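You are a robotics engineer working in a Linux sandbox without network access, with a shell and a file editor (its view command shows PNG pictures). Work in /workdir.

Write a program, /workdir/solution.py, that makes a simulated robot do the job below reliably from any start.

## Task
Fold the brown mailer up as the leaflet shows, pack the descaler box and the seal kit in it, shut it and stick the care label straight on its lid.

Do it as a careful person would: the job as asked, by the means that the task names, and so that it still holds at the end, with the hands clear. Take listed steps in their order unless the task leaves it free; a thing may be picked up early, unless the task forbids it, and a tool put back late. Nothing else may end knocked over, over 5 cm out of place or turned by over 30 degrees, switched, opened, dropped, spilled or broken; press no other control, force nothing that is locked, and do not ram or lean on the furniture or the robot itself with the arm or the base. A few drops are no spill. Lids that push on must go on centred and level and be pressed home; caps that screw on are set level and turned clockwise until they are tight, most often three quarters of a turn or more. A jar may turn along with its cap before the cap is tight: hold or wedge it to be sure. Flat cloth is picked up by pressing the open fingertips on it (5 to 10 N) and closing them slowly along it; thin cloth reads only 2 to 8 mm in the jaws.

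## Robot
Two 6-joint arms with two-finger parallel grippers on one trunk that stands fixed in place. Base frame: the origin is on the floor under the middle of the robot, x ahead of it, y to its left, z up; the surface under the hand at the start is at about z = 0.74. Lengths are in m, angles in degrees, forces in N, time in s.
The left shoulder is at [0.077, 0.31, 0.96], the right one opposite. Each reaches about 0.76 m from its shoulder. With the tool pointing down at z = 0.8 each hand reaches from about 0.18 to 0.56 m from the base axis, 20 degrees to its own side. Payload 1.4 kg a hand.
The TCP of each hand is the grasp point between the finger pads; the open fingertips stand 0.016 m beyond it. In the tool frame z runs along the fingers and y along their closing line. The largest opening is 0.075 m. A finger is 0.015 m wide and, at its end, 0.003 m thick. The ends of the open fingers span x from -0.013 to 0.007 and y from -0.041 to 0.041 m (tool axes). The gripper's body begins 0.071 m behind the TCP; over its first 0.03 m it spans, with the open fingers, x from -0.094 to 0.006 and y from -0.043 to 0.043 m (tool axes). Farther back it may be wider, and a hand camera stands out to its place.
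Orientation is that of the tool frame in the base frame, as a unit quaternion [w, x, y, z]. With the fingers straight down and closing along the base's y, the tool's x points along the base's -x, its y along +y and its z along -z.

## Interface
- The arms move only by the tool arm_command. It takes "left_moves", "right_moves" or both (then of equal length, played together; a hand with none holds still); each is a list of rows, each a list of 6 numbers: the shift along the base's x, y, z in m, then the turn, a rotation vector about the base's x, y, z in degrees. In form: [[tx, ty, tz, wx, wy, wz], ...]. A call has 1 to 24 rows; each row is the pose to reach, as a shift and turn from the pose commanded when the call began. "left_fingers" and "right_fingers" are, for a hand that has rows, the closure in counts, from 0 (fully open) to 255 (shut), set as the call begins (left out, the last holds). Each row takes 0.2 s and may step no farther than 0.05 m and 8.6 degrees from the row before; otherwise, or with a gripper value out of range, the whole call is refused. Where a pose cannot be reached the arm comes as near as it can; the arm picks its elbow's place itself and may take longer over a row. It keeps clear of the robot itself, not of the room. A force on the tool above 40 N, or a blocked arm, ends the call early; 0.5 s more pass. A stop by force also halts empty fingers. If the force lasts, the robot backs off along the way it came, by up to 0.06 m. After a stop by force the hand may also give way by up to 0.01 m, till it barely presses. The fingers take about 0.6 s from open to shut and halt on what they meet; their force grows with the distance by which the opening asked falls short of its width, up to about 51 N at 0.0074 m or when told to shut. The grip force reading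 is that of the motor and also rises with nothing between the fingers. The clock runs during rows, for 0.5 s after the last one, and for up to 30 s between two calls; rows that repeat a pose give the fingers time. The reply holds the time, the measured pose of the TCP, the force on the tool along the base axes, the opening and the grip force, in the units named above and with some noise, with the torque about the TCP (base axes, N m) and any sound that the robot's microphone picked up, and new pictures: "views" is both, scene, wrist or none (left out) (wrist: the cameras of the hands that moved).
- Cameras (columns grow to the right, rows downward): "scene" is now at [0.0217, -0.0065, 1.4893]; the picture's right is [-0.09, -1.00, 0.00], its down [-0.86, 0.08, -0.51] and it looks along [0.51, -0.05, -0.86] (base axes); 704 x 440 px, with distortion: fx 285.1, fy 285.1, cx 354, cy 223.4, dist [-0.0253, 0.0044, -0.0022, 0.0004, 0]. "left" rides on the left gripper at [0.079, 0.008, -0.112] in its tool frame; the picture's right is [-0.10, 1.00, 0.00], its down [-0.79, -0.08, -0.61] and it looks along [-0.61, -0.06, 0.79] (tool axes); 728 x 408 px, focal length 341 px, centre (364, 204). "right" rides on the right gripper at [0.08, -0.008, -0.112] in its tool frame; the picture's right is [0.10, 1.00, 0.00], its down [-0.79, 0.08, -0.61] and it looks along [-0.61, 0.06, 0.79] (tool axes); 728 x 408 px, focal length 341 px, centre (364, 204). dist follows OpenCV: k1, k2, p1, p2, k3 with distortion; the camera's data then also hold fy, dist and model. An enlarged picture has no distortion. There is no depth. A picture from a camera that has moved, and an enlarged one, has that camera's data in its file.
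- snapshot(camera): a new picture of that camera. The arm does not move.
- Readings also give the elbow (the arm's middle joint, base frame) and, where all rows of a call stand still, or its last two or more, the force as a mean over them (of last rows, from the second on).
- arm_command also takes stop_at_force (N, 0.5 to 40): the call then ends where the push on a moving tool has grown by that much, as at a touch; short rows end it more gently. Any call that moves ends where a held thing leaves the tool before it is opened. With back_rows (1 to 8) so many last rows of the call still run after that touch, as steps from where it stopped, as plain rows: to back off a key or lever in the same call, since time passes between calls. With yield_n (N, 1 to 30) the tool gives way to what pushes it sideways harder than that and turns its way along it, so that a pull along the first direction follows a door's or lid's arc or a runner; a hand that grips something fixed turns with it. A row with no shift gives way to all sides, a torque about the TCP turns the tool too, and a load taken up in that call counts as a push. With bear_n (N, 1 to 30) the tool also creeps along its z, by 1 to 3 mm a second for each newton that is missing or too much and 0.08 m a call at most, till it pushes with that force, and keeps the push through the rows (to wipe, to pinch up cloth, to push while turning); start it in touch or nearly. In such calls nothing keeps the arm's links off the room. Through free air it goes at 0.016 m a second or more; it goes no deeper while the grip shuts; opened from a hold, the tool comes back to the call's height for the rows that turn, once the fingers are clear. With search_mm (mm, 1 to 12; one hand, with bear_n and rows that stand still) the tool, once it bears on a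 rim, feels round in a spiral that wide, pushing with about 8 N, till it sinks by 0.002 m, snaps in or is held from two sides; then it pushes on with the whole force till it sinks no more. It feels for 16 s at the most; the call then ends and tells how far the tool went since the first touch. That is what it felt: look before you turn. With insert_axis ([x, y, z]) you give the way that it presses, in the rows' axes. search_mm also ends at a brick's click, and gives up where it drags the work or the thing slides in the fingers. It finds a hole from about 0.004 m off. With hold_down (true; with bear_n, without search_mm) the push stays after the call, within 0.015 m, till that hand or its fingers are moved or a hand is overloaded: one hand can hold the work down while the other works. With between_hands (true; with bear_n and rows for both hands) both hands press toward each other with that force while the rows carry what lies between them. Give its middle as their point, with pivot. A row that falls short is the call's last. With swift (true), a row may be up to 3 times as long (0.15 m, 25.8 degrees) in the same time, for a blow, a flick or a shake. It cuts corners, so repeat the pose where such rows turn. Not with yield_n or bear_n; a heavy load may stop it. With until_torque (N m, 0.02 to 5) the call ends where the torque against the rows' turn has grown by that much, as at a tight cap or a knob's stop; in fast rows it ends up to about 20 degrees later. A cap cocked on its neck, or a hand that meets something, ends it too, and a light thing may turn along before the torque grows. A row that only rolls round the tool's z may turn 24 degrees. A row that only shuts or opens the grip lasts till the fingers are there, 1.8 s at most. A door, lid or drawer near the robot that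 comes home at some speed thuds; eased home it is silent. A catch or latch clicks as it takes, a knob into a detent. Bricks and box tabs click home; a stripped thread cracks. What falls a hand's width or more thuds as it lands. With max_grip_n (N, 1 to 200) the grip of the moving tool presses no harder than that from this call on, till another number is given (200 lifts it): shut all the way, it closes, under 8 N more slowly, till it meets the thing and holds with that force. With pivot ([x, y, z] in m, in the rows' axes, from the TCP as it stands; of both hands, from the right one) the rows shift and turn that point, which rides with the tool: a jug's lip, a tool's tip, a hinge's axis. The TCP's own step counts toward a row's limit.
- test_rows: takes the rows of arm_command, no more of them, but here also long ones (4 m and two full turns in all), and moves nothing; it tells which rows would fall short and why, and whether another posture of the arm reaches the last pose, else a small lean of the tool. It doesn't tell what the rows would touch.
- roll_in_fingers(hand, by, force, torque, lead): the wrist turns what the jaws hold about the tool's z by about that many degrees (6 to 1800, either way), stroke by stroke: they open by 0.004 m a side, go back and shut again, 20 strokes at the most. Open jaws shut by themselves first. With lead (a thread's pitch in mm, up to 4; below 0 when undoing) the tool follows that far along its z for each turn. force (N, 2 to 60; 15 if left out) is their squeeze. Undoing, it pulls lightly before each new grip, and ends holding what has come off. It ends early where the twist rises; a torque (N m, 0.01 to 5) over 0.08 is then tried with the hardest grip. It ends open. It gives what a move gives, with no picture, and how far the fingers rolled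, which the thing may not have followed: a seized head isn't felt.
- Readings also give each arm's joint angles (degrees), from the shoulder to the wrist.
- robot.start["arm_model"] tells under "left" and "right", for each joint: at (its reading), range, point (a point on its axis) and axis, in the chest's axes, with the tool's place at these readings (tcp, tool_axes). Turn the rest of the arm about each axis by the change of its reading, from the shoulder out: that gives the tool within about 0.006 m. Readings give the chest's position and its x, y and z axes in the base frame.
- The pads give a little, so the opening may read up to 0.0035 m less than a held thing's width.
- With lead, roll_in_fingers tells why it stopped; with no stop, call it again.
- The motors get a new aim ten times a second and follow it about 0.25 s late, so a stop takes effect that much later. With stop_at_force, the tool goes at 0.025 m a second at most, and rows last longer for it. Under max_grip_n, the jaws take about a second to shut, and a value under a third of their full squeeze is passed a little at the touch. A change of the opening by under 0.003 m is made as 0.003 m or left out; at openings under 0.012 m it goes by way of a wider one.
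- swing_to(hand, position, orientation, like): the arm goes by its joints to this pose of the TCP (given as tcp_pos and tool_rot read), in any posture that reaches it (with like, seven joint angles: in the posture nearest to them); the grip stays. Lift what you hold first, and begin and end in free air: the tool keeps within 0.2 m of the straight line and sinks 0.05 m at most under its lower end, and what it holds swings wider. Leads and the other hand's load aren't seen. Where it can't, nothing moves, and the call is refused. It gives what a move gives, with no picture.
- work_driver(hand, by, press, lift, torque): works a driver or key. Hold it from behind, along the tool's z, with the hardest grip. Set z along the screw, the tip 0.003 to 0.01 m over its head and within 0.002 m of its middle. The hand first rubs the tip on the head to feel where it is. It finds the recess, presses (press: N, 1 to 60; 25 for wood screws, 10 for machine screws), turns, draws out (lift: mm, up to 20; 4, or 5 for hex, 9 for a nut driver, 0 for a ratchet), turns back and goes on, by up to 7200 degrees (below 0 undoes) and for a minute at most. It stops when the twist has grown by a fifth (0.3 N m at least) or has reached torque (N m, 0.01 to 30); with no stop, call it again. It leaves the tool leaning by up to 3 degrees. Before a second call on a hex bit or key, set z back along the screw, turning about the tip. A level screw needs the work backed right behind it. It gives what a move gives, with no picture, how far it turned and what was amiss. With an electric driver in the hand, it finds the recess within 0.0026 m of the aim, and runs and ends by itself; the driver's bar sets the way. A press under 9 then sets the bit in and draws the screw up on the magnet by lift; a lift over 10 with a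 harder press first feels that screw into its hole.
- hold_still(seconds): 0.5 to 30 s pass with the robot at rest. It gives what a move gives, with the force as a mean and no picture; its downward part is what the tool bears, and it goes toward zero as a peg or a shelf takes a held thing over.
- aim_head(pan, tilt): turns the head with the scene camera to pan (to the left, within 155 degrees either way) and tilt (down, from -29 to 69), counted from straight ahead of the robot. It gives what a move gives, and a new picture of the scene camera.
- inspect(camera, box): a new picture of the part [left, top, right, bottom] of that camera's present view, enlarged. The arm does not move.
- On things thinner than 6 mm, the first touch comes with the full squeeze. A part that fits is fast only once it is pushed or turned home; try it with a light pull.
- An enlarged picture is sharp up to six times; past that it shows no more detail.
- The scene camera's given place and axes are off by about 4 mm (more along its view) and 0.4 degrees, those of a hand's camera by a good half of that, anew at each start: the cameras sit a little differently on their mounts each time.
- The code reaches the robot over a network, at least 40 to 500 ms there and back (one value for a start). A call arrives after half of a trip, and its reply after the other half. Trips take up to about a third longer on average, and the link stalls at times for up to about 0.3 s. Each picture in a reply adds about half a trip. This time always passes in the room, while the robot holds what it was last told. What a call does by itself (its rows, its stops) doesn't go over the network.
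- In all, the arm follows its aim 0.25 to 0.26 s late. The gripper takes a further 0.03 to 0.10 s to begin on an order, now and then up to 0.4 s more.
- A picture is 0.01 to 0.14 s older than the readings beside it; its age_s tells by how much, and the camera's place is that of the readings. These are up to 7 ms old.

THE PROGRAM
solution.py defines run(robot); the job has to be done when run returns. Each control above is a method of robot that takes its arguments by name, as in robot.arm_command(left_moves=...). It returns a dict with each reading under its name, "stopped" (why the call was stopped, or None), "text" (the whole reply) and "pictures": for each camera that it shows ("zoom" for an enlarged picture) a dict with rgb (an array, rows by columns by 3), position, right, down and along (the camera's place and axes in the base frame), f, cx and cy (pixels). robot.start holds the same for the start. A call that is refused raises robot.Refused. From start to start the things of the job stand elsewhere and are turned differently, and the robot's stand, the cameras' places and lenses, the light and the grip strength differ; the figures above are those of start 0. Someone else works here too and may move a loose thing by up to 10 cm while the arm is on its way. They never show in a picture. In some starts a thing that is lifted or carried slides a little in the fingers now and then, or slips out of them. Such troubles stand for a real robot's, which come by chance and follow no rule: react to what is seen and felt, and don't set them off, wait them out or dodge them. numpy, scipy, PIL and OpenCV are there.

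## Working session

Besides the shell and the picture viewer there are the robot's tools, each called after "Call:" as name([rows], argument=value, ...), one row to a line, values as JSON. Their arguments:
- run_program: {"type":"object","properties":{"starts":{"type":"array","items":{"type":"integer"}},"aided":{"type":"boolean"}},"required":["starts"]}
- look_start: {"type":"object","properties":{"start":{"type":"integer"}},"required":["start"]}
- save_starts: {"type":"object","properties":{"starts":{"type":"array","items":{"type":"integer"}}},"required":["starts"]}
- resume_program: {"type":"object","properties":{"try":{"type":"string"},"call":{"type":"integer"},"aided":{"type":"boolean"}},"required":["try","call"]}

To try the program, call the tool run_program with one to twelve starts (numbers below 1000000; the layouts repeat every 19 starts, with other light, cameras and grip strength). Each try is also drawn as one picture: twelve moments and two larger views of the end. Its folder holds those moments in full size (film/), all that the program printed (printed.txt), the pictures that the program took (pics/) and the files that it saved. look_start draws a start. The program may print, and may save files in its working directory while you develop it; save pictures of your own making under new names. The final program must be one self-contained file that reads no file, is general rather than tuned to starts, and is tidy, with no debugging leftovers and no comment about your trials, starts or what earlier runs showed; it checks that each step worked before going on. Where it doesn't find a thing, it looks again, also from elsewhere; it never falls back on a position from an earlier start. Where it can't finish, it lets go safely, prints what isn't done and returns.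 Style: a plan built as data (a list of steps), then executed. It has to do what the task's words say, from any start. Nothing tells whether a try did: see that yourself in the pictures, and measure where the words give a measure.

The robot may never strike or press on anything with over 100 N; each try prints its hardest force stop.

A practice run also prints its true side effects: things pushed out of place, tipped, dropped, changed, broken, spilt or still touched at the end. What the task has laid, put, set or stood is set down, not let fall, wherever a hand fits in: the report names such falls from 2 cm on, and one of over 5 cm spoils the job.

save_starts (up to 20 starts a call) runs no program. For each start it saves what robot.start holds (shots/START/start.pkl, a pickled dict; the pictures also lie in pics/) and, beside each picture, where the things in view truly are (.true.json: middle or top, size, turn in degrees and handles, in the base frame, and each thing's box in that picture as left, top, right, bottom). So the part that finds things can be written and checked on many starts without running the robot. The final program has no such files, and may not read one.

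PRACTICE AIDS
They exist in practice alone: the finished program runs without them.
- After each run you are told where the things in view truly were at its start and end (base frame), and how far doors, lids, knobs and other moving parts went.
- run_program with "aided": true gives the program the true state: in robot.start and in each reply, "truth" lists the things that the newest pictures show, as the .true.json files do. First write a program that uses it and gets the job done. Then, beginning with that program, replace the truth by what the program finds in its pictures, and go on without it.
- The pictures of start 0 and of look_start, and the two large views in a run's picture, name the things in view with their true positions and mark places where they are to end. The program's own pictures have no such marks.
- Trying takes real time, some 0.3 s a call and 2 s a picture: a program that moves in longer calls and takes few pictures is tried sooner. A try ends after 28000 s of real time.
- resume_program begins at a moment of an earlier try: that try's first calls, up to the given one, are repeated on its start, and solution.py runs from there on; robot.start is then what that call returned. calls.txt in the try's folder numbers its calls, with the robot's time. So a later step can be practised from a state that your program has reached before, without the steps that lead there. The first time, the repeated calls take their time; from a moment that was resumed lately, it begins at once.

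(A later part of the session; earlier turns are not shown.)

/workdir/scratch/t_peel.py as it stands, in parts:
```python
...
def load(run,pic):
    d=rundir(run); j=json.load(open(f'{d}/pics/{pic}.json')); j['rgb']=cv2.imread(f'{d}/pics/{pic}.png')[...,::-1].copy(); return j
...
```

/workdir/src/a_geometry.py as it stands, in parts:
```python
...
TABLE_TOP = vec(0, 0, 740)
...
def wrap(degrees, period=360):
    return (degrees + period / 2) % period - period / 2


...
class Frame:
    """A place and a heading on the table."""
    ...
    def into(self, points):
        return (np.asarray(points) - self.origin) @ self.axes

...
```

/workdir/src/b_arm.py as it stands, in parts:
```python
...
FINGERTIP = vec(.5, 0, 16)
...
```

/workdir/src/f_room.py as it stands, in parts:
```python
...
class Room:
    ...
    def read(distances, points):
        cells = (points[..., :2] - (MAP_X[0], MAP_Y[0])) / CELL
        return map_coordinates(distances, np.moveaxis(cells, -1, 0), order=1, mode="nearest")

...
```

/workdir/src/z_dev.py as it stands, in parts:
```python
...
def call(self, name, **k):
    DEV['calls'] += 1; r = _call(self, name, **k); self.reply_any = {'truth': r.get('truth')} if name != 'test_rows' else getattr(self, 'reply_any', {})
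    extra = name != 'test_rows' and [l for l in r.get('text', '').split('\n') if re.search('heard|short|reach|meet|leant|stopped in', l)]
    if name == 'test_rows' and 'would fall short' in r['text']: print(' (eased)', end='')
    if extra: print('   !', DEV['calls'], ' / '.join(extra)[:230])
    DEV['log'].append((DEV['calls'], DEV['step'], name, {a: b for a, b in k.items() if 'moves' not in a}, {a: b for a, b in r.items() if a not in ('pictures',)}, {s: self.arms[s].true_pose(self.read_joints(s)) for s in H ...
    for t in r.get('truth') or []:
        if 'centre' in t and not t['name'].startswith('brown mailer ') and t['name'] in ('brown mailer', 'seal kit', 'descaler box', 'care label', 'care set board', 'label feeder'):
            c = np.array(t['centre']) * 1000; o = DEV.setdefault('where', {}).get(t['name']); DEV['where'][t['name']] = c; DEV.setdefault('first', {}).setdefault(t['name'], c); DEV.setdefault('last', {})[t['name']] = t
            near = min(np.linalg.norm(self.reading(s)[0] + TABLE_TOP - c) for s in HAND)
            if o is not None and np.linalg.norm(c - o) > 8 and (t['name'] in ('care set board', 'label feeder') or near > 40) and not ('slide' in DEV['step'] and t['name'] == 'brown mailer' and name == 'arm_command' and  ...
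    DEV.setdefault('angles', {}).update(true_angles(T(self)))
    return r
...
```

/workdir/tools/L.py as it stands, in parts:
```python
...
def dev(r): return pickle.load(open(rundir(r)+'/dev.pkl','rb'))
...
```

```bash
cd /workdir; for s in 304 306 315 322 307 308 305 309 318 313; do echo "== $s"; sed -n '/stick the label on the lid/,/MOVED/p' runs/116_start$s/printed.txt | grep -v "^  #[0-9]* \(desc\|seal\|brown\|care\)" | grep -v "^  #.* e\[" | grep -v '^$' | head -9 | cut -c1-200; done; cat scratch/t_l.py
```

```text
== 304
[33] stick the label on the lid  #545 [383.2 -45.2 -80.8] e[ 1.2  2.8 -0.8] s0.98 tf=111/88
  label [ 0.7 -0.9  0. ] 0.2 77 0.99
  label [-37.5 124.4   0. ] 18.5 50 0.32
  peel_label (True, (28, 40), array([ 292.6, -397.6,  -91.3]))
  label [-2.5  3.3  0. ] -0.3 60 0.67
[34] press the label on  #571 [383.1 -45.3 -80.9] e[ 1.1  2.7 -0.9] s0.96 tf=111/88
  label [-2.5  3.3  0. ] -0.3 60 0.68
  label [-2.5  3.3  0. ] -0.3 60 0.68
[35] take the hands awayMOVED
== 306
[33] stick the label on the lid  #430 [402.3 -51.  -74.1] e[ 1.3 -4.  -0.1] s0.99 
  label [ 1.1 -1.6  0. ] 0.6 78 0.93
  label [9.7 1.5 0. ] -1.3 72 0.48
  peel_label (True, (0, 46), array([ 321.9, -428.9,  -99. ]))
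  label [-78.2  81.4   0. ] -1.0 60 0
Trying again to stick the label on the lid, as the care label is not to be seen.
  goal [383. -23. -91.] [ 91. 150.  88.] [33. 40. 71. 45.] [58. 44. 43. 49.] 0.04 now 9.70
  goal [380.2 -22.2 -90.2] [ 93. 147.  86.] [33. 39. 71. 46.] [64. 40. 43. 49.] 0.04 now 0.05
Trying again to stick the label on the lid, as the care label is not to be seen.
== 315
[33] stick the label on the lid  #621 [421.1  50.6 -71.6] e[ 2.1 -3.4  0.4] s0.93 tf=114/88
  label [ 3.2 -1.   0. ] 0.4 79 0.84
  label [-5.5 45.5  0. ] 44.7 102 0.18
  peel_label (True, (15, 46), array([ 311.6, -318.9,  -70.9]))
  label [1. 0. 0.] -0.8 60 0.68
[34] press the label on  #647 [420.9  50.8 -71.9] e[ 1.9 -3.2  0.1] s0.93 tf=114/88
  label [ 1.1 -0.1  0. ] -0.8 60 0.68
  label [ 1.1 -0.   0. ] -0.8 60 0.68
[35] take the hands awayMOVED
== 322
[33] stick the label on the lid  #446 [409.9 -45.3 -80.1] e[-0.1  0.7 -0.1] s0.96 rlw=99/93
  label [ 3.4 -3.6  0. ] 0.6 78 0.99
  label [ 3.2 38.2  0. ] 2.5 68 0.59
  peel_label (np.True_, (15, 35), array([ 313.1, -460. ,  -55.2]))
  label [-1.3  4.3  0. ] 1.0 60 0.76
[34] press the label on  #473 [410.  -45.6 -80. ] e[0.  1.4 0. ] s0.99 rlw=99/93
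  label [-1.3  4.3  0. ] 1.0 60 0.76
  label [-1.3  3.7  0. ] 1.7 60 0.66
[35] take the hands awayMOVED
== 307
[33] stick the label on the lid  #418 [445.3  -7.7 -74. ] e[ 0.3 -3.7  0. ] s0.99 llw=92/98
  label [ 1.1 -4.7  0. ] 1.9 80 0.81
  label [  4.8 135.5   0. ] -0.9 80 0.35
  peel_label (True, (0, 22), array([ 539.9, -342.7,  -82.5]))
  label [2.4 2.1 0. ] -1.4 60 0.67
[34] press the label on  #445 [445.4  -7.  -74.4] e[ 0.4 -4.   0.6] s0.99 llw=92/98
  label [2.4 2.1 0. ] -1.4 60 0.67
  label [2.3 2.1 0. ] -1.3 60 0.68
[35] take the hands awayMOVED
== 308
[33] stick the label on the lid  #428 [393.5 -57.7 -76.9] e[-0.5 -1.7  0.1] s0.97 tf=111/88
  label [0.4 1.2 0. ] 0.0 77 0.8
  label [ 60.6 -79.6   0. ] -64.0 77 0
  peel_label (True, (0, 22), array([ 492.9, -383.6, -126.2]))
  label [1.5 0.6 0. ] -0.4 60 0.65
[34] press the label on  #455 [393.6 -58.2 -76.9] e[-0.4 -2.2  0.1] s0.96 tf=111/88
  label [1.5 0.5 0. ] -0.4 60 0.65
  label [1.5 0.5 0. ] -0.4 60 0.66
[35] take the hands awayMOVED
== 305
[33] stick the label on the lid  #424 [403.2  -2.3 -77.8] e[2.2 3.7 0.2] s0.96 tf=113/88
  label [ 2.9 -0.4  0. ] 0.3 79 0.88
  label [ 7.1 16.3  0. ] -0.4 80 0.35
  peel_label (True, (28, 22), array([ 435. , -329.4,  -98.2]))
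  label [-0.4  1.4  0. ] -6.0 60 1.0
[34] press the label on  #451 [403.5  -2.3 -77.6] e[2.5 3.7 0.4] s0.97 tf=113/88
  label [-0.4  1.4  0. ] -6.0 60 1.0
  label [-0.5  0.4  0. ] -6.1 60 0.68
Trying again to press the label on, as the label does not lie straight on the lid.
== 309
[33] stick the label on the lid  #428 [399.3  20.  -71.3] e[-4.7  1.   0.7] s0.94 tf=114/88
  label [-0.1 -2.   0. ] 1.3 78 0.83
  label [-82.6 190.9   0. ] 0.0 78 0
  peel_label (True, (0, 22), array([ 470.8, -268.5, -114.7]))
  label [2.6 2.6 0. ] -1.3 60 0.76
[34] press the label on  #455 [399.3  18.6 -71.5] e[-3.7  0.6  0.5] s0.95 tf=114/88
  label [2.3 2.6 0. ] -1.3 60 0.76
  label [2.7 2.1 0. ] -0.6 60 0.68
[35] take the hands awayMOVED
== 318
[33] stick the label on the lid  #476 [ 424.8 -134.7  -71.6] e[ 1.8 -1.7  0.4] s0.93 tf=110/88
  label [ 0.9 -3.7  0. ] 0.8 79 0.99
  label [66.8 86.3  0. ] -23.4 79 0.22
  peel_label (True, (0, 28), array([ 391.8, -511.8,  -54.9]))
  label [0.6 8.4 0. ] -0.4 60 0.78
[34] press the label on  #503 [ 424.6 -135.   -71.6] e[ 1.6 -2.   0.4] s0.95 tf=111/88
  label [0.6 8.4 0. ] -0.4 60 0.78
Trying again to press the label on, as the left hand cannot reach that far.
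  goal [401. -64. -90.] [ 71. 167. 103.] [36. 55. 67. 31.] [52. 54. 41. 47.] 0.05 now 137.09
== 313
[33] stick the label on the lid  #458 [402.6 -31.6 -79.7] e[-3.4  0.4 -0.7] s0.97 
  label [ 2.4 -0.2  0. ] 1.7 80 0.93
  label [  2.3 151.4   0. ] 1.8 87 0.64
  peel_label (np.True_, (15, 22), array([ 516. , -322.3,  -98.1]))
  label [-1.5  1.4  0. ] -0.9 60 0.68
[34] press the label on  #485 [402.9 -33.7 -79.8] e[-3.1 -1.7 -0.8] s0.97 
  label [-3.4  1.4  0. ] -0.9 60 0.67
  label [-1.5  1.5  0. ] -0.9 60 0.68
[35] take the hands awayMOVED
exec(open('/workdir/tools/L.py').read())
D=dev(sys.argv[1]); on=False; last=None
for n,step,name,k,r,meas,goal in D['log']:
    t={x['name']:x for x in r.get('truth') or []}; L=t.get('care label'); m=t.get('brown mailer')
    if m: M=Frame(*np.array(m['centre'][:2])*1000,m['yaw'])
    if 'label' in step and name=='arm_command' and L:
        c=np.array(L['centre'])*1000-TABLE_TOP; key=(*c,L['yaw'],L['tilt'])
        if key==last: continue
        if last is None: F0=Frame(*c[:2],L['yaw'])
        last=key; F=F0 if np.linalg.norm(c[:2]-F0.origin[:2])<60 else M
        p=meas[1][0]+meas[1][1]@FINGERTIP
        print(re.sub(' +',' ',f"#{n} w{r['right_grip_width']*1000:.1f} tip{F.into(p).round(1)} label{F.into(c).round()} y{wrap(L['yaw']-F.yaw):.0f} t{L['tilt']} box {M.pose}"))
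```

```bash
cd /workdir; cat > scratch/t_l.py <<'E'
exec(open('/workdir/tools/L.py').read())
for rid in sys.argv[1:]:
  D=dev(rid); last=None; F0=None; print('==',rid); Fd0=None
  for n,step,name,k,r,meas,goal in D['log']:
    t={x['name']:x for x in r.get('truth') or []}; L=t.get('care label'); m=t.get('brown mailer'); Fd=t.get('label feeder')
    if m: M=Frame(*np.array(m['centre'][:2])*1000,m['yaw'])
    if 'stick' in step and name=='arm_command' and L:
        c=np.array(L['centre'])*1000-TABLE_TOP
        if F0 is None: F0=Frame(*c[:2],L['yaw'])
        F=F0 if np.linalg.norm(c[:2]-F0.origin[:2])<90 else M
        p=meas[1][0]+meas[1][1]@FINGERTIP; g=goal[1][0]+goal[1][1]@FINGERTIP
        if np.linalg.norm(p-c)>70: continue
        fd=f" fd{F0.into(np.array(Fd['centre'])*1000-TABLE_TOP).round()} y{wrap(Fd['yaw']-F0.yaw):.0f} t{Fd['tilt']}" if Fd and F is F0 else ''
        print(re.sub(' +',' ',f"#{n} w{r['right_grip_width']*1000:.1f} F{np.linalg.norm(r['right_wrist_force']):.0f} tip{F.into(p).round()} miss{((p-g)@F.axes).round()} label{F.into(c).round()} y{wrap(L['yaw']-F.yaw):.0f} t{L['tilt']}{fd}"))
E
python3 scratch/t_l.py 116.306 116.322 116.305 116.318 | head -80
```

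```text
== 116.306
#431 w0.0 F2 tip[ 2. -14. 141.] miss[ 0. -0. 1.] label[ 0. 0. 75.] y0 t0 fd[ 0. 61. 37.] y0 t0
#432 w26.1 F3 tip[ 2. -34. 100.] miss[-0. 0. -0.] label[ 0. 0. 75.] y0 t0 fd[ 0. 61. 37.] y0 t0
#434 w26.1 F3 tip[ 2. -31. 79.] miss[-1. -1. -1.] label[ 0. 0. 75.] y0 t0 fd[ 0. 61. 37.] y0 t0
#435 w26.1 F2 tip[ 2. -1. 92.] miss[-1. -1. 1.] label[-0. 3. 82.] y0 t0 fd[ 0. 61. 37.] y0 t0
#436 w17.2 F1 tip[ 2. -3. 88.] miss[-1. 0. 0.] label[-2. 6. 81.] y0 t4 fd[ 0. 61. 37.] y0 t0
#437 w7.9 F2 tip[ 2. -8. 84.] miss[-1. -2. -2.] label[-2. 4. 80.] y0 t0 fd[ 0. 61. 37.] y0 t0
#438 w0.0 F14 tip[ -2. -38. 112.] miss[ -4. -23. -31.] label[ -3. -27. 106.] y-1 t14 fd[-1. 18. 51.] y-1 t14
#440 w0.0 F2 tip[ 25. -15. 129.] miss[ 0. 0. -1.] label[ 51. -8. 127.] y-56 t55
#441 w0.0 F1 tip[ 24. -14. 129.] miss[-0. 0. -1.] label[ 51. -8. 127.] y-56 t56
#442 w0.0 F2 tip[ 24. -14. 129.] miss[-0. 1. -1.] label[ 51. -8. 127.] y-56 t56
#443 w0.0 F4 tip[24. -6. 77.] miss[ 1. -2. -1.] label[51. 9. 87.] y-56 t47
#444 w0.0 F2 tip[23. -7. 68.] miss[-0. 3. 6.] label[45. 11. 81.] y-57 t39
#445 w0.0 F2 tip[23. -7. 68.] miss[-0. 3. 6.] label[45. 11. 81.] y-57 t39
#447 w0.0 F1 tip[23. -7. 68.] miss[-0. 3. 6.] label[45. 10. 81.] y-57 t39
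#448 w12.2 F2 tip[24. -8. 68.] miss[1. 0. 1.] label[55. 12. 83.] y-85 t33
#449 w12.2 F2 tip[ 23. -34. 69.] miss[-0. -0. 1.] label[ 55. -14. 82.] y-87 t32
#450 w12.2 F3 tip[ 25. -16. 131.] miss[1. 0. 1.] label[ 54. -18. 129.] y-77 t77
#451 w12.2 F1 tip[ 25. -16. 131.] miss[1. 0. 1.] label[ 55. -17. 129.] y-77 t77
#452 w12.2 F2 tip[-68. 28. 139.] miss[-118. 71. -51.] label[-64. 61. 144.] y-167 t112 fd[-100. -8. 37.] y-70 t0
#453 w12.2 F2 tip[ 51. -43. 189.] miss[ 0. 0. -1.] label[ 37. -9. 183.] y-172 t109
#456 w12.2 F2 tip[ 51. -43. 189.] miss[ 0. 1. -1.] label[ 37. -9. 183.] y-173 t108
#457 w12.2 F2 tip[ 51. -43. 189.] miss[ 0. 1. -1.] label[ 37. -9. 183.] y-173 t108 fd[-100. -8. 37.] y-70 t0
#459 w12.2 F2 tip[ 51. -43. 189.] miss[ 0. 1. -1.] label[ 37. -9. 183.] y-172 t108 fd[-100. -8. 37.] y-70 t0
#460 w12.2 F1 tip[ 51. -43. 189.] miss[ 0. 1. -1.] label[ 37. -9. 183.] y-172 t108 fd[-100. -8. 37.] y-70 t0
#462 w12.2 F1 tip[ 51. -42. 190.] miss[1. 1. 0.] label[ 38. -8. 184.] y-173 t108 fd[-100. -8. 37.] y-70 t0
#463 w12.2 F1 tip[ 51. -42. 190.] miss[1. 1. 0.] label[ 38. -8. 184.] y-173 t108 fd[-100. -8. 37.] y-70 t0
#466 w12.2 F1 tip[ 51. -43. 190.] miss[ 1. 1. -0.] label[ 38. -8. 184.] y-172 t108 fd[-100. -8. 37.] y-70 t0
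#467 w12.2 F0 tip[ 51. -43. 190.] miss[ 1. 1. -0.] label[ 38. -8. 184.] y-172 t108 fd[-100. -8. 37.] y-70 t0
#470 w12.2 F1 tip[ 51. -43. 190.] miss[ 1. 1. -0.] label[ 38. -8. 184.] y-173 t108 fd[-100. -8. 37.] y-70 t0
#471 w12.2 F1 tip[ 51. -43. 190.] miss[ 1. 1. -0.] label[ 38. -8. 184.] y-173 t108 fd[-100. -8. 37.] y-70 t0
#474 w12.2 F1 tip[ 51. -43. 190.] miss[ 1. 1. -0.] label[ 38. -8. 184.] y-173 t108 fd[-100. -8. 37.] y-70 t0
#475 w12.2 F1 tip[ 51. -43. 190.] miss[ 1. 1. -0.] label[ 38. -8. 184.] y-173 t108 fd[-100. -8. 37.] y-70 t0
#476 w12.2 F1 tip[ 51. -43. 190.] miss[ 1. 1. -0.] label[ 38. -8. 184.] y-173 t108 fd[-100. -8. 37.] y-70 t0
#477 w12.2 F1 tip[ 51. -43. 190.] miss[ 1. 1. -0.] label[ 38. -8. 184.] y-173 t108 fd[-100. -8. 37.] y-70 t0
#479 w12.2 F1 tip[120. -12. 90.] miss[-0. -0. 0.] label[122. 21. 105.] y-82 t81
#480 w12.2 F1 tip[120. -12. 90.] miss[-0. -0. 0.] label[123. 21. 104.] y-90 t83
#481 w0.0 F2 tip[ 99. -12. 28.] miss[-1. -1. 0.] label[100. 23. 42.] y-52 t61
#482 w0.0 F6 tip[86. -8. 30.] miss[-2. 3. 2.] label[95. 25. 43.] y-52 t56
#483 w0.0 F4 tip[86. -8. 31.] miss[1. 4. 3.] label[87. 27. 45.] y-54 t77
#484 w0.0 F2 tip[123. -13. 96.] miss[1. 1. 1.] label[119. 22. 110.] y-46 t60
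#486 w0.0 F4 tip[196. -20. 116.] miss[1. 1. 1.] label[187. 16. 113.] y2 t68
#487 w0.0 F0 tip[196. -20. 116.] miss[1. 1. 1.] label[188. 16. 113.] y2 t68
#488 w0.0 F0 tip[196. -20. 116.] miss[1. 1. 1.] label[188. 16. 113.] y2 t68
#489 w0.0 F1 tip[196. -20. 116.] miss[1. 1. 1.] label[188. 16. 113.] y2 t68
#490 w0.0 F4 tip[ 51. -43. 191.] miss[1. 1. 1.] label[ 38. -7. 183.] y43 t89 fd[-100. -8. 37.] y-70 t0
#491 w0.0 F0 tip[ 52. -43. 191.] miss[1. 1. 1.] label[ 38. -8. 185.] y53 t90 fd[-100. -8. 37.] y-70 t0
#493 w0.0 F1 tip[ 52. -43. 191.] miss[1. 1. 1.] label[ 38. -8. 185.] y53 t90 fd[-100. -8. 37.] y-70 t0
#494 w0.0 F1 tip[ 52. -43. 192.] miss[1. 1. 2.] label[ 38. -8. 185.] y52 t90 fd[-100. -8. 37.] y-70 t0
#497 w0.0 F1 tip[ 52. -43. 192.] miss[1. 1. 2.] label[ 38. -8. 185.] y50 t90 fd[-100. -8. 37.] y-70 t0
#498 w0.0 F1 tip[ 52. -43. 192.] miss[1. 1. 2.] label[ 38. -8. 185.] y53 t90 fd[-100. -8. 37.] y-70 t0
#501 w0.0 F1 tip[ 52. -43. 192.] miss[1. 1. 2.] label[ 38. -8. 185.] y60 t90 fd[-100. -8. 37.] y-70 t0
#502 w0.0 F2 tip[ 52. -43. 192.] miss[1. 1. 2.] label[ 38. -8. 185.] y61 t90 fd[-100. -8. 37.] y-70 t0
#505 w0.0 F1 tip[ 52. -43. 192.] miss[1. 1. 2.] label[ 38. -8. 185.] y59 t90 fd[-100. -8. 37.] y-70 t0
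#506 w0.0 F1 tip[ 52. -43. 192.] miss[1. 1. 2.] label[ 38. -8. 185.] y52 t90 fd[-100. -8. 37.] y-70 t0
#509 w0.0 F1 tip[ 52. -43. 192.] miss[1. 1. 2.] label[ 38. -8. 185.] y61 t90 fd[-100. -8. 37.] y-70 t0
#510 w0.0 F1 tip[ 52. -43. 192.] miss[1. 1. 2.] label[ 38. -8. 185.] y62 t90 fd[-100. -8. 37.] y-70 t0
#511 w0.0 F1 tip[ 52. -43. 192.] miss[1. 1. 2.] label[ 38. -8. 185.] y62 t90 fd[-100. -8. 37.] y-70 t0
#512 w0.0 F1 tip[ 52. -43. 192.] miss[1. 1. 2.] label[ 38. -8. 185.] y63 t90 fd[-100. -8. 37.] y-70 t0
#514 w0.0 F2 tip[195. -23. 113.] miss[-0. -2. -2.] label[188. 13. 109.] y4 t68
#515 w0.0 F1 tip[195. -23. 112.] miss[ 0. -2. -3.] label[188. 13. 109.] y4 t68
#516 w0.0 F1 tip[ 51. -44. 190.] miss[ 1. -0. 0.] label[ 37. -7. 183.] y68 t90 fd[-100. -8. 37.] y-70 t0
#517 w0.0 F1 tip[ 51. -44. 190.] miss[1. 0. 0.] label[ 37. -7. 184.] y76 t90 fd[-100. -8. 37.] y-70 t0
#519 w0.0 F1 tip[ 51. -44. 190.] miss[1. 0. 0.] label[ 37. -7. 184.] y80 t90 fd[-100. -8. 37.] y-70 t0
#520 w0.0 F1 tip[ 51. -44. 190.] miss[1. 0. 0.] label[ 37. -7. 184.] y77 t90 fd[-100. -8. 37.] y-70 t0
#523 w0.0 F1 tip[ 51. -44. 190.] miss[1. 0. 0.] label[ 37. -7. 184.] y77 t90 fd[-100. -8. 37.] y-70 t0
#524 w0.0 F1 tip[ 51. -44. 191.] miss[1. 0. 1.] label[ 37. -7. 184.] y78 t90 fd[-100. -8. 37.] y-70 t0
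#527 w0.0 F1 tip[ 51. -44. 191.] miss[1. 0. 1.] label[ 37. -7. 184.] y70 t90 fd[-100. -8. 37.] y-70 t0
#528 w0.0 F1 tip[ 51. -44. 191.] miss[1. 0. 1.] label[ 37. -7. 184.] y70 t90 fd[-100. -8. 37.] y-70 t0
#531 w0.0 F1 tip[ 51. -44. 191.] miss[1. 0. 1.] label[ 37. -8. 184.] y64 t90 fd[-100. -8. 37.] y-70 t0
#532 w0.0 F2 tip[ 51. -44. 191.] miss[1. 0. 1.] label[ 37. -7. 184.] y71 t90 fd[-100. -8. 37.] y-70 t0
#535 w0.0 F1 tip[ 51. -43. 191.] miss[1. 0. 1.] label[ 37. -7. 184.] y79 t90 fd[-100. -8. 37.] y-70 t0
#536 w0.0 F1 tip[ 51. -43. 191.] miss[1. 0. 1.] label[ 37. -7. 184.] y78 t90 fd[-100. -8. 37.] y-70 t0
== 116.322
#447 w0.0 F6 tip[ -2. -15. 139.] miss[ 1. -1. -1.] label[ 0. 0. 75.] y0 t0 fd[-1. 60. 37.] y0 t0
#448 w26.0 F2 tip[ -3. -34. 99.] miss[-0. -1. -1.] label[ 0. 0. 75.] y0 t0 fd[-1. 60. 37.] y0 t0
#450 w26.0 F3 tip[ 2. -33. 82.] miss[ 1. -1. -1.] label[ 0. 0. 75.] y0 t0 fd[-1. 60. 37.] y0 t0
#451 w26.0 F2 tip[ 0. -5. 91.] miss[-1. -1. -0.] label[-1. 1. 80.] y0 t0 fd[-1. 60. 37.] y0 t0
#452 w17.0 F1 tip[ 1. -7. 89.] miss[-0. -1. 2.] label[-1. 2. 81.] y1 t6 fd[-1. 60. 37.] y0 t0
#453 w8.0 F1 tip[ 1. -8. 84.] miss[-0. 0. -0.] label[-1. 3. 80.] y0 t0 fd[-1. 60. 37.] y0 t0Exception ignored on flushing sys.stdout:
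BrokenPipeError: [Errno 32] Broken pipe
```

```bash
cd /workdir; cat > scratch/t_l2.py <<'E'
exec(open('/workdir/tools/L.py').read())
for rid in sys.argv[1:]:
  D=dev(rid); F0=None; o=[]; Fd0=None; on=0
  for n,step,name,k,r,meas,goal in D['log']:
    t={x['name']:x for x in r.get('truth') or []}; L=t.get('care label'); Fd=t.get('label feeder')
    if 'stick' in step and name=='snapshot': on+=1
    if 'stick' in step and name=='arm_command' and L and on==1:
        c=np.array(L['centre'])*1000-TABLE_TOP
        if F0 is None: F0=Frame(*c[:2],L['yaw'])
        jaw=r['right_grip_width']*1000; p=F0.into(meas[1][0]+meas[1][1]@(FINGERTIP+(0,-jaw/2,0))); l=F0.into(c)
        o.append(f"w{jaw:.0f} tip{p[1]:.0f},{p[2]-75:.0f} L{l[0]:.0f},{l[1]:.0f},{l[2]-75:.0f} y{wrap(L['yaw']-F0.yaw):.0f} t{L['tilt']}"+(' FD' if Fd and Fd['tilt']>0 else ''))
  print(rid,' | '.join(o[1:]))
E
python3 scratch/t_l2.py 116.{304,306,315,322,307,308,305,309,318,313}; python3 scratch/t_l2.py 97.{209,210,212,216,220,222,224,227} 96.{192,195}; ls runs/116_start306/pics/*right.png | tail -2;  ls runs/116_start322/pics/*right.png | tail -2; diff scratch/src_bak_099/e_moves.py src/e_moves.py | grep '^<'
```

```text
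116.304 w26 tip-13,4 L0,0,5 y0 t0 | w17 tip-13,4 L0,0,5 y0 t0 | w8 tip-15,2 L-2,-1,1 y0 t14 | w0 tip-18,67 L-1,-6,62 y0 t24
116.306 w26 tip-10,8 L-0,3,7 y0 t0 | w17 tip-9,7 L-2,6,6 y0 t4 | w8 tip-11,6 L-2,4,5 y0 t0 | w0 tip-38,37 L-3,-27,31 y-1 t14 FD
116.315 w26 tip-8,9 L-1,0,7 y0 t0 | w17 tip-9,8 L-1,0,7 y0 t0 | w8 tip-8,8 L-3,2,7 y10 t12 | w0 tip-14,70 L2,-5,66 y-1 t8
116.322 w26 tip-12,6 L-1,1,5 y0 t0 | w17 tip-12,7 L-1,2,6 y1 t6 | w8 tip-11,6 L-1,3,5 y0 t0 | w0 tip-22,30 L2,-9,24 y1 t10 FD
116.307 w26 tip-13,7 L0,0,4 y0 t0 | w17 tip-12,8 L0,0,5 y0 t0 | w8 tip-14,4 L0,0,2 y0 t0 | w0 tip-20,71 L1,-7,63 y0 t25
116.308 w26 tip-9,1 L0,0,2 y0 t0 | w17 tip-9,3 L0,0,3 y0 t0 | w8 tip-10,3 L2,-1,3 y-1 t2 | w0 tip-14,67 L2,-5,62 y-1 t15
116.305 w26 tip-7,3 L-0,1,3 y0 t0 | w17 tip-5,4 L-0,2,3 y0 t2 | w8 tip-8,3 L-1,-1,3 y-4 t5 | w0 tip-12,69 L-0,-6,63 y-5 t23
116.309 w26 tip-15,2 L0,0,3 y0 t0 | w17 tip-15,5 L1,0,4 y0 t3 | w8 tip-15,3 L2,-0,3 y1 t1 | w0 tip-22,70 L2,-7,63 y1 t25
116.318 w26 tip-10,5 L0,0,3 y0 t0 | w17 tip-10,6 L-0,1,4 y0 t4 | w8 tip-10,5 L0,6,3 y1 t6 | w0 tip-15,69 L-0,-2,57 y1 t30
116.313 w26 tip-15,6 L0,0,3 y0 t0 | w17 tip-14,8 L-0,1,4 y0 t7 | w8 tip-14,6 L-0,1,3 y0 t1 | w0 tip-20,70 L-0,-5,64 y0 t11
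97.209 w22 tip-20,-8 L0,0,0 y0 t0 | w0 tip-12,4 L1,2,3 y0 t13 | w0 tip-12,5 L-0,2,5 y0 t3 | w0 tip-20,68 L1,-7,64 y0 t19
97.210 w22 tip-24,-7 L0,0,0 y0 t0 | w1 tip-17,5 L-0,2,5 y0 t4 | w1 tip-16,7 L-0,2,7 y0 t15 | w0 tip-25,69 L0,-8,62 y0 t35
97.212 w22 tip-14,-6 L0,0,0 y0 t0 | w1 tip-9,7 L1,-0,5 y0 t4 | w1 tip-9,7 L0,0,5 y0 t5 | w1 tip-16,70 L-1,-8,60 y1 t36
97.216 w22 tip-15,-7 L0,0,0 y0 t0 | w0 tip-9,4 L-0,1,4 y0 t2 | w0 tip-8,7 L1,2,6 y0 t8 | w0 tip-16,68 L2,-8,60 y0 t37
97.220 w22 tip-15,-6 L0,0,0 y0 t0 | w0 tip-8,5 L0,1,5 y0 t1 | w0 tip-8,8 L0,1,7 y0 t11 | w0 tip-15,69 L3,-7,59 y0 t38
97.222 w22 tip-20,-6 L0,0,0 y0 t0 | w0 tip-13,6 L0,1,5 y0 t5 | w0 tip-12,8 L-1,1,6 y0 t11 | w0 tip-20,70 L-0,-7,62 y0 t29
97.224 w22 tip-15,-6 L0,0,0 y0 t0 | w0 tip-8,5 L-0,1,5 y-1 t1 | w0 tip-8,7 L0,0,6 y-1 t5 | w0 tip-17,69 L0,-7,63 y0 t22
97.227 w22 tip-18,-7 L0,0,0 y0 t0 | w1 tip-11,5 L-1,1,5 y0 t0 | w1 tip-10,8 L-0,1,6 y0 t10 | w1 tip-18,69 L1,-8,60 y0 t36
96.192 w22 tip-15,-7 L0,0,0 y0 t0 | w1 tip-7,6 L-0,3,6 y0 t3 | w0 tip-7,8 L-0,3,7 y0 t10 | w0 tip-13,69 L-1,-5,60 y0 t38
96.195 w22 tip-15,-8 L0,0,0 y0 t0 | w0 tip-9,5 L-0,1,5 y0 t2 | w0 tip-9,7 L-1,2,7 y0 t5 | w0 tip-16,69 L3,-4,68 y0 t6
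runs/116_start306/pics/489_right.png
runs/116_start306/pics/495_right.png
runs/116_start322/pics/507_right.png
runs/116_start322/pics/514_right.png
<     def way(self, at, v, z):
<         return Way(at + vec(0, v, z), turn(X, -self.slope) @ turn(Z, self.swing) @ aim(-90, 0, -90))
<         return [move(RIGHT, [self.way(at, -15, 65), self.way(at, -35, 25)], 22)]
<         return [move(RIGHT, [self.way(at, -35, 7)]),
<                 move(RIGHT, [self.way(at, -8, -1)], step=6),
<                 move(RIGHT, [self.way(at, -8, 0)], 0, wait=8, grip=7),
<                 move(RIGHT, [self.way(at, -8, 3)], 0, wait=3, grip=200),
<                 move(RIGHT, [self.way(at, -10, 11), self.way(at, -12, 21), self.way(at, -15, 65)], step=5)]
<         return [Move({RIGHT: [self.way(at, -15, 70)], LEFT: [pin(120, 70)]}, 0),
<                 move(RIGHT, [self.way(at, -4, 18)], step=10),
<                 move(RIGHT, [self.way(at, -9, 2)], step=3, wait=2),
<                 move(RIGHT, [self.way(at, -7, 8)], 12, wait=2),
<                 move(RIGHT, [self.way(at, -33, 8)], step=3),
<                 move(RIGHT, [self.way(at, -36, 40), self.way(at, -15, 70)], step=8),
```

```bash
cd /workdir; python3 - <<'E'
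import cv2,numpy as np
a=[cv2.imread(f'/workdir/runs/{p}_right.png') for p in ('116_start306/pics/489','116_start306/pics/495','116_start322/pics/507','116_start322/pics/514')]
cv2.imwrite('scratch/m.png',np.vstack([np.hstack(a[:2]),np.hstack(a[2:])]))
E
python3 - <<'E'
import pickle
D=pickle.load(open('/workdir/runs/116_start306/dev.pkl','rb'))
for l in D['log']:
    if l[0] in (433,438):
        for t in l[4]['truth']:
            if 'label' in t['name']: print(t)
    if l[0] in (435,436,437,438): print(l[0], l[4]['text'].replace('\n',' | ')[-420:-150], l[4]['right_wrist_force'], l[4]['right_grasp_force'])
E
```

```text
{'name': 'care label', 'centre': [0.321, -0.427, 0.815], 'size': [0.08, 0.046, 0.0], 'yaw': -99.0, 'tilt': 0, 'foot_top_z': [0.815, 0.816]}
{'name': 'label feeder', 'centre': [0.381, -0.437, 0.777], 'size': [0.12, 0.118, 0.075], 'yaw': -99.0, 'tilt': 0, 'foot_top_z': [0.74, 0.815]}
435 ce: [-0.2, 0.2, -2.0] | right_torque: [-0.05, -0.04, 0.03] | right_grip_width: 0.0261 | right_grasp_force: 0.3 | right_joint angles: [-50.2, -1.1, 0.0, 158.4, -11.5, 60.9, 59.9] | right_elbow: [0.0701, -0.3109, 1.2241] | right joints allow a turn about the tool's z of:  [-0.2, 0.2, -2.0] 0.3
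436 orce: [0.9, -0.7, -0.4] | right_torque: [0.03, 0.03, -0.02] | right_grip_width: 0.0172 | right_grasp_force: 0.1 | right_joint angles: [-50.6, -0.3, 0.0, 159.4, -13.6, 60.4, 59.6] | right_elbow: [0.0722, -0.3139, 1.2239] | right joints allow a turn about the tool's z of: [0.9, -0.7, -0.4] 0.1
437 _force: [-0.2, 1.4, 0.8] | right_torque: [0.03, 0.06, -0.02] | right_grip_width: 0.0079 | right_grasp_force: 0.0 | right_joint angles: [-51.5, 0.4, 0.0, 160.3, -14.3, 60.0, 59.1] | right_elbow: [0.0739, -0.3169, 1.2241] | right joints allow a turn about the tool's z of: [-0.2, 1.4, 0.8] 0.0
{'name': 'care label', 'centre': [0.295, -0.42, 0.846], 'size': [0.08, 0.046, 0.0], 'yaw': -100.0, 'tilt': 14, 'foot_top_z': [0.836, 0.856]}
{'name': 'label feeder', 'centre': [0.339, -0.429, 0.791], 'size': [0.12, 0.118, 0.075], 'yaw': -100.0, 'tilt': 14, 'foot_top_z': [0.74, 0.842]}
438 .5, -13.8] | right_torque: [-0.02, 0.0, 0.12] | right_grip_width: 0.0 | right_grasp_force: 54.0 | right_joint angles: [-53.0, -14.7, 0.0, 156.1, 11.5, 64.3, 56.0] | right_elbow: [0.032, -0.2629, 1.215] | right joints allow a turn about the tool's z of: [60.0, -190.0] |  [4.3, -0.5, -13.8] 54.0
```

View /workdir/scratch/m.png

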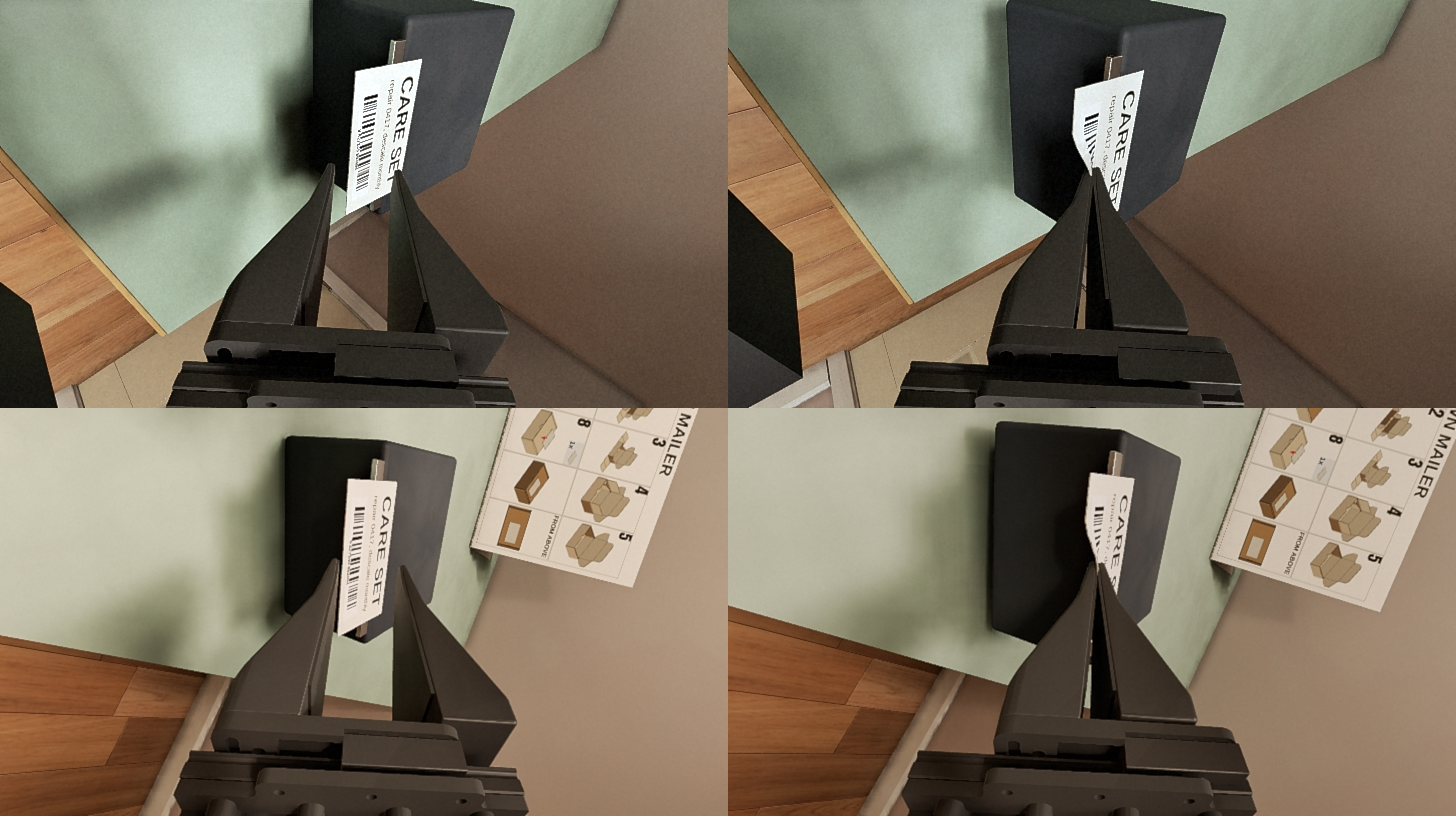

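```bash
cd /workdir; for r in 102 103 104 105 106 107 108 109 110 111 112 113; do echo "== $r $(tail -1 runs/${r}_start1010/solution.py | cut -c1-60)"; grep -v "^====" runs/${r}_start1010/printed.txt | cut -c1-520 | head -12; done; ls exp | tr '\n' ' '; python3 -c "import mujoco" 
```

```text
== 102     robot.inspect(camera='scene', box=[400,110,600,250])
t: 1056.3
left_tcp_pos: [0.2691, 0.4821, 0.9455]
left_tool_rot: [0.031, -0.016, 0.999, 0.015]
left_wrist_force: [-0.1, -0.2, -0.5]
left_torque: [0.02, -0.01, 0.01]
left_grip_width: 0.0
left_grasp_force: 42.2
left_joint angles: [-36.3, 5.7, 0.0, 106.0, 64.3, 89.4, -34.4]
left_elbow: [0.0971, 0.3269, 1.2231]
right_tcp_pos: [0.5185, -0.3452, 0.8188]
right_tool_rot: [0.306, 0.59, 0.668, 0.334]
right_wrist_force: [-4.2, 2.1, 3.2]
== 103     show('e', robot.arm_command(right_moves=[[-.0003*k,0,.00
a [0.5209, -0.3434, 0.8235] 0.001 0.3 None [([0.541, -0.342, 0.82], -83.0, 6)]
b [0.5196, -0.3431, 0.8224] 0.001 0.0 None [([0.54, -0.342, 0.82], -83.0, 0)]
c [0.5162, -0.3427, 0.8256] 0.0001 55.0 None [([0.54, -0.342, 0.82], -83.0, 0)]
d [0.5156, -0.3441, 0.8269] 0.0001 54.8 None [([0.54, -0.342, 0.82], -83.0, 0)]
e [0.488, -0.3447, 0.8327] 0.0001 55.0 None [([0.509, -0.343, 0.822], -84.0, 1)]
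== 104 EXP="\ngo('close',0,1,9,right_fingers=255,max_grip_n=7)\ngo(
close v2 z1 F-0,0 w1.0 g0  L-14,-74 y0 t2 fd0
w v2 z1 F-0,-0 w1.0 g0  L-14,-74 y0 t2 fd0
firm v1 z0 F-0,-1 w1.0 g0  L-14,-74 y0 t2 fd0
w v1 z0 F1,-0 w1.0 g0  L-14,-74 y0 t2 fd0
w v1 z0 F0,-0 w1.0 g0  L-14,-74 y0 t2 fd0
up v1 z5 F1,-4 w1.0 g0  L-14,-74 y0 t2 fd0
up v3 z11 F0,-2 w1.0 g0  L-14,-74 y0 t2 fd0
up v4 z17 F0,-1 w1.0 g0  L-14,-74 y0 t2 fd0
up v7 z22 F-1,-1 w1.0 g0  L-14,-74 y0 t2 fd0
up v9 z28 F-0,-1 w1.0 g0  L-14,-74 y0 t2 fd0
up v12 z34 F0,-2 w1.0 g0  L-14,-74 y0 t2 fd0
up v14 z41 F0,-1 w1.0 g0  L-14,-74 y0 t2 fd0
== 105 EXP="\ngo('in',4,0,2)\ngo('raise',0,4,2)\ngo('raise',0,4,2)\
in v4 z-1 F-2,1 w22.0 g0  L0,0 y0 t0 fd0
raise v3 z-2 F1,-2 w22.0 g0  L0,0 y0 t0 fd0
raise v3 z3 F0,-2 w22.0 g0  L0,0 y0 t0 fd0
close v2 z4 F-2,-1 w0.2 g55  L1,3 y0 t6 fd0
w v2 z4 F-2,-1 w0.2 g55  L1,3 y0 t6 fd0
up v4 z8 F-0,-2 w0.2 g55  L3,7 y0 t9 fd0
up v5 z13 F2,-3 w0.2 g56  L4,9 y0 t14 fd0
up v6 z18 F-0,-1 w0.2 g56  L5,14 y0 t14 fd0
up v6 z22 F-0,-2 w0.2 g55  L5,18 y0 t14 fd0
up v8 z27 F-1,-0 w0.2 g55  L6,24 y0 t14 fd0
up v9 z31 F-0,-1 w0.2 g55  L8,29 y0 t14 fd0
up v11 z38 F-0,-2 w0.2 g55  L9,34 y0 t14 fd0
== 106 EXP="\ngo('close',0,0,2,right_fingers=255,max_grip_n=200)\nf
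close v2 z3 F-1,0 w0.2 g55  L0,5 y0 t2 fd0
up v1 z1 F1,-1 w0.2 g56  L-1,2 y0 t9 fd0
up v1 z5 F-1,-3 w0.2 g55  L-1,6 y0 t6 fd0
up v1 z45 F0,0 w0.2 g55  L-1,44 y0 t12 fd0
== 107 EXP="\ngo('pos',0,11,3)\ngo('close',0,0,2,right_fingers=255,
pos v0 z7 F0,-1 w22.0 g0  L0,0 y0 t0 fd0
close v-2 z5 F0,0 w0.0 g42 stopped in row 2 (right hand): the force on the tool passed its limit at 40 N (the readings are from after the stop); the commanded pose is now the measured one L-6,-50 y-1 t89 fd0
up v-4 z47 F-0,-1 w0.0 g42  L1,-53 y0 t70 fd0
== 108 EXP="\ngo('pos',8,1,3)\ngo('close',0,0,2,right_fingers=255,m
pos v9 z1 F-2,0 w22.0 g0  L0,1 y0 t0 fd0
close v15 z15 F1,2 w0.4 g55 stopped in row 2 (right hand): the force on the tool passed its limit at 40 N (the readings are from after the stop); the commanded pose is now the measured one L7,13 y4 t32 fd0
up v11 z15 F0,-1 w0.4 g55  L3,13 y4 t34 fd0
up v10 z58 F-0,-2 w0.4 g55  L0,55 y4 t35 fd0
== 109 EXP="\ngo('pos',5,4,3)\nfor i in range(8): go('raise',-.5,3,
pos v6 z2 F-2,0 w22.0 g0  L0,0 y0 t0 fd0
raise v4 z1 F1,-2 w22.0 g0  L0,0 y0 t0 fd0
raise v4 z5 F-0,-1 w22.0 g0  L0,1 y0 t0 fd0
raise v4 z11 F4,-4 w22.0 g0  L0,4 y0 t0 fd0
raise v4 z13 F0,-2 w22.0 g0  L0,4 y0 t0 fd0
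raise v4 z16 F1,-2 w22.0 g0  L0,5 y0 t0 fd0
raise v3 z18 F0,-1 w22.0 g0  L0,6 y0 t0 fd0
raise v3 z21 F1,-1 w22.0 g0  L0,7 y0 t0 fd0
raise v3 z25 F0,-0 w22.0 g0  L0,7 y0 t0 fd0
close v3 z25 F1,-0 w0.0 g42  L0,0 y0 t0 fd0
up v0 z67 F-1,-3 w0.0 g42  L0,0 y0 t0 fd0
== 110 SW,SL,DV,DZ=0,36,0,0
v-30 z1 w26.0 L0,0 y0 t0 fd0 | v-0 z11 w26.0 L0,5 y0 t0 fd0 | v-2 z10 w17.0 L0,6 y0 t9 fd0 | v-6 z3 w8.0 L0,4 y0 t3 fd0 | v-15 z64 w0.2 L-10,59 y0 t35 fd0
== 111 SW,SL,DV,DZ=0,46,3.5,3.5
v-26 z2 w26.0 L0,0 y0 t0 fd0 | v6 z15 w26.0 L5,10 y7 t18 fd0 | v3 z13 w17.0 L5,10 y5 t19 fd0 | v-1 z10 w8.0 L5,10 y6 t20 fd0 | v-12 z67 w0.2 L-7,62 y2 t45 fd0
== 112 SW,SL,DV,DZ=15,40,-4.5,3.5
v-34 z5 w26.0 L0,0 y0 t0 fd0 | v-5 z15 w26.0 L0,6 y0 t0 fd0 | v-6 z14 w17.0 L3,7 y0 t11 fd0 | v-10 z9 w8.0 L1,6 y0 t6 fd0 | v-20 z68 w0.2 L-8,66 y0 t7 fd0
== 113 SW,SL,DV,DZ=15,40,3.5,-3.5
v-26 z-1 w26.0 L0,0 y0 t0 fd0 | v-0 z3 w26.0 L0,2 y0 t0 fd0 | v1 z5 w17.2 L5,5 y1 t10 fd0 | v-2 z3 w8.2 L6,5 y1 t11 fd0 | v-11 z62 w0.4 L-6,58 y1 t38 fd0
e1.py e10.py e11.py e12.py e13.py e14.py e15.py e16.py e17.py e18.py e19.py e2.py e20.py e21.py e22.py e23.py e24.py e25.py e26.py e27.py e28.py e29.py e3.py e30.py e31.py e32.py e33.py e34.py e35.py e36.py e37.py e38.py e39.py e4.py e40.py e5.py e6.py e7.py e8.py e9.py n1.py n2.py n3.py n4.py n5.py n6.py peel.py peel2.py probe7.py probe7b.py w1.py w2.py 
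```

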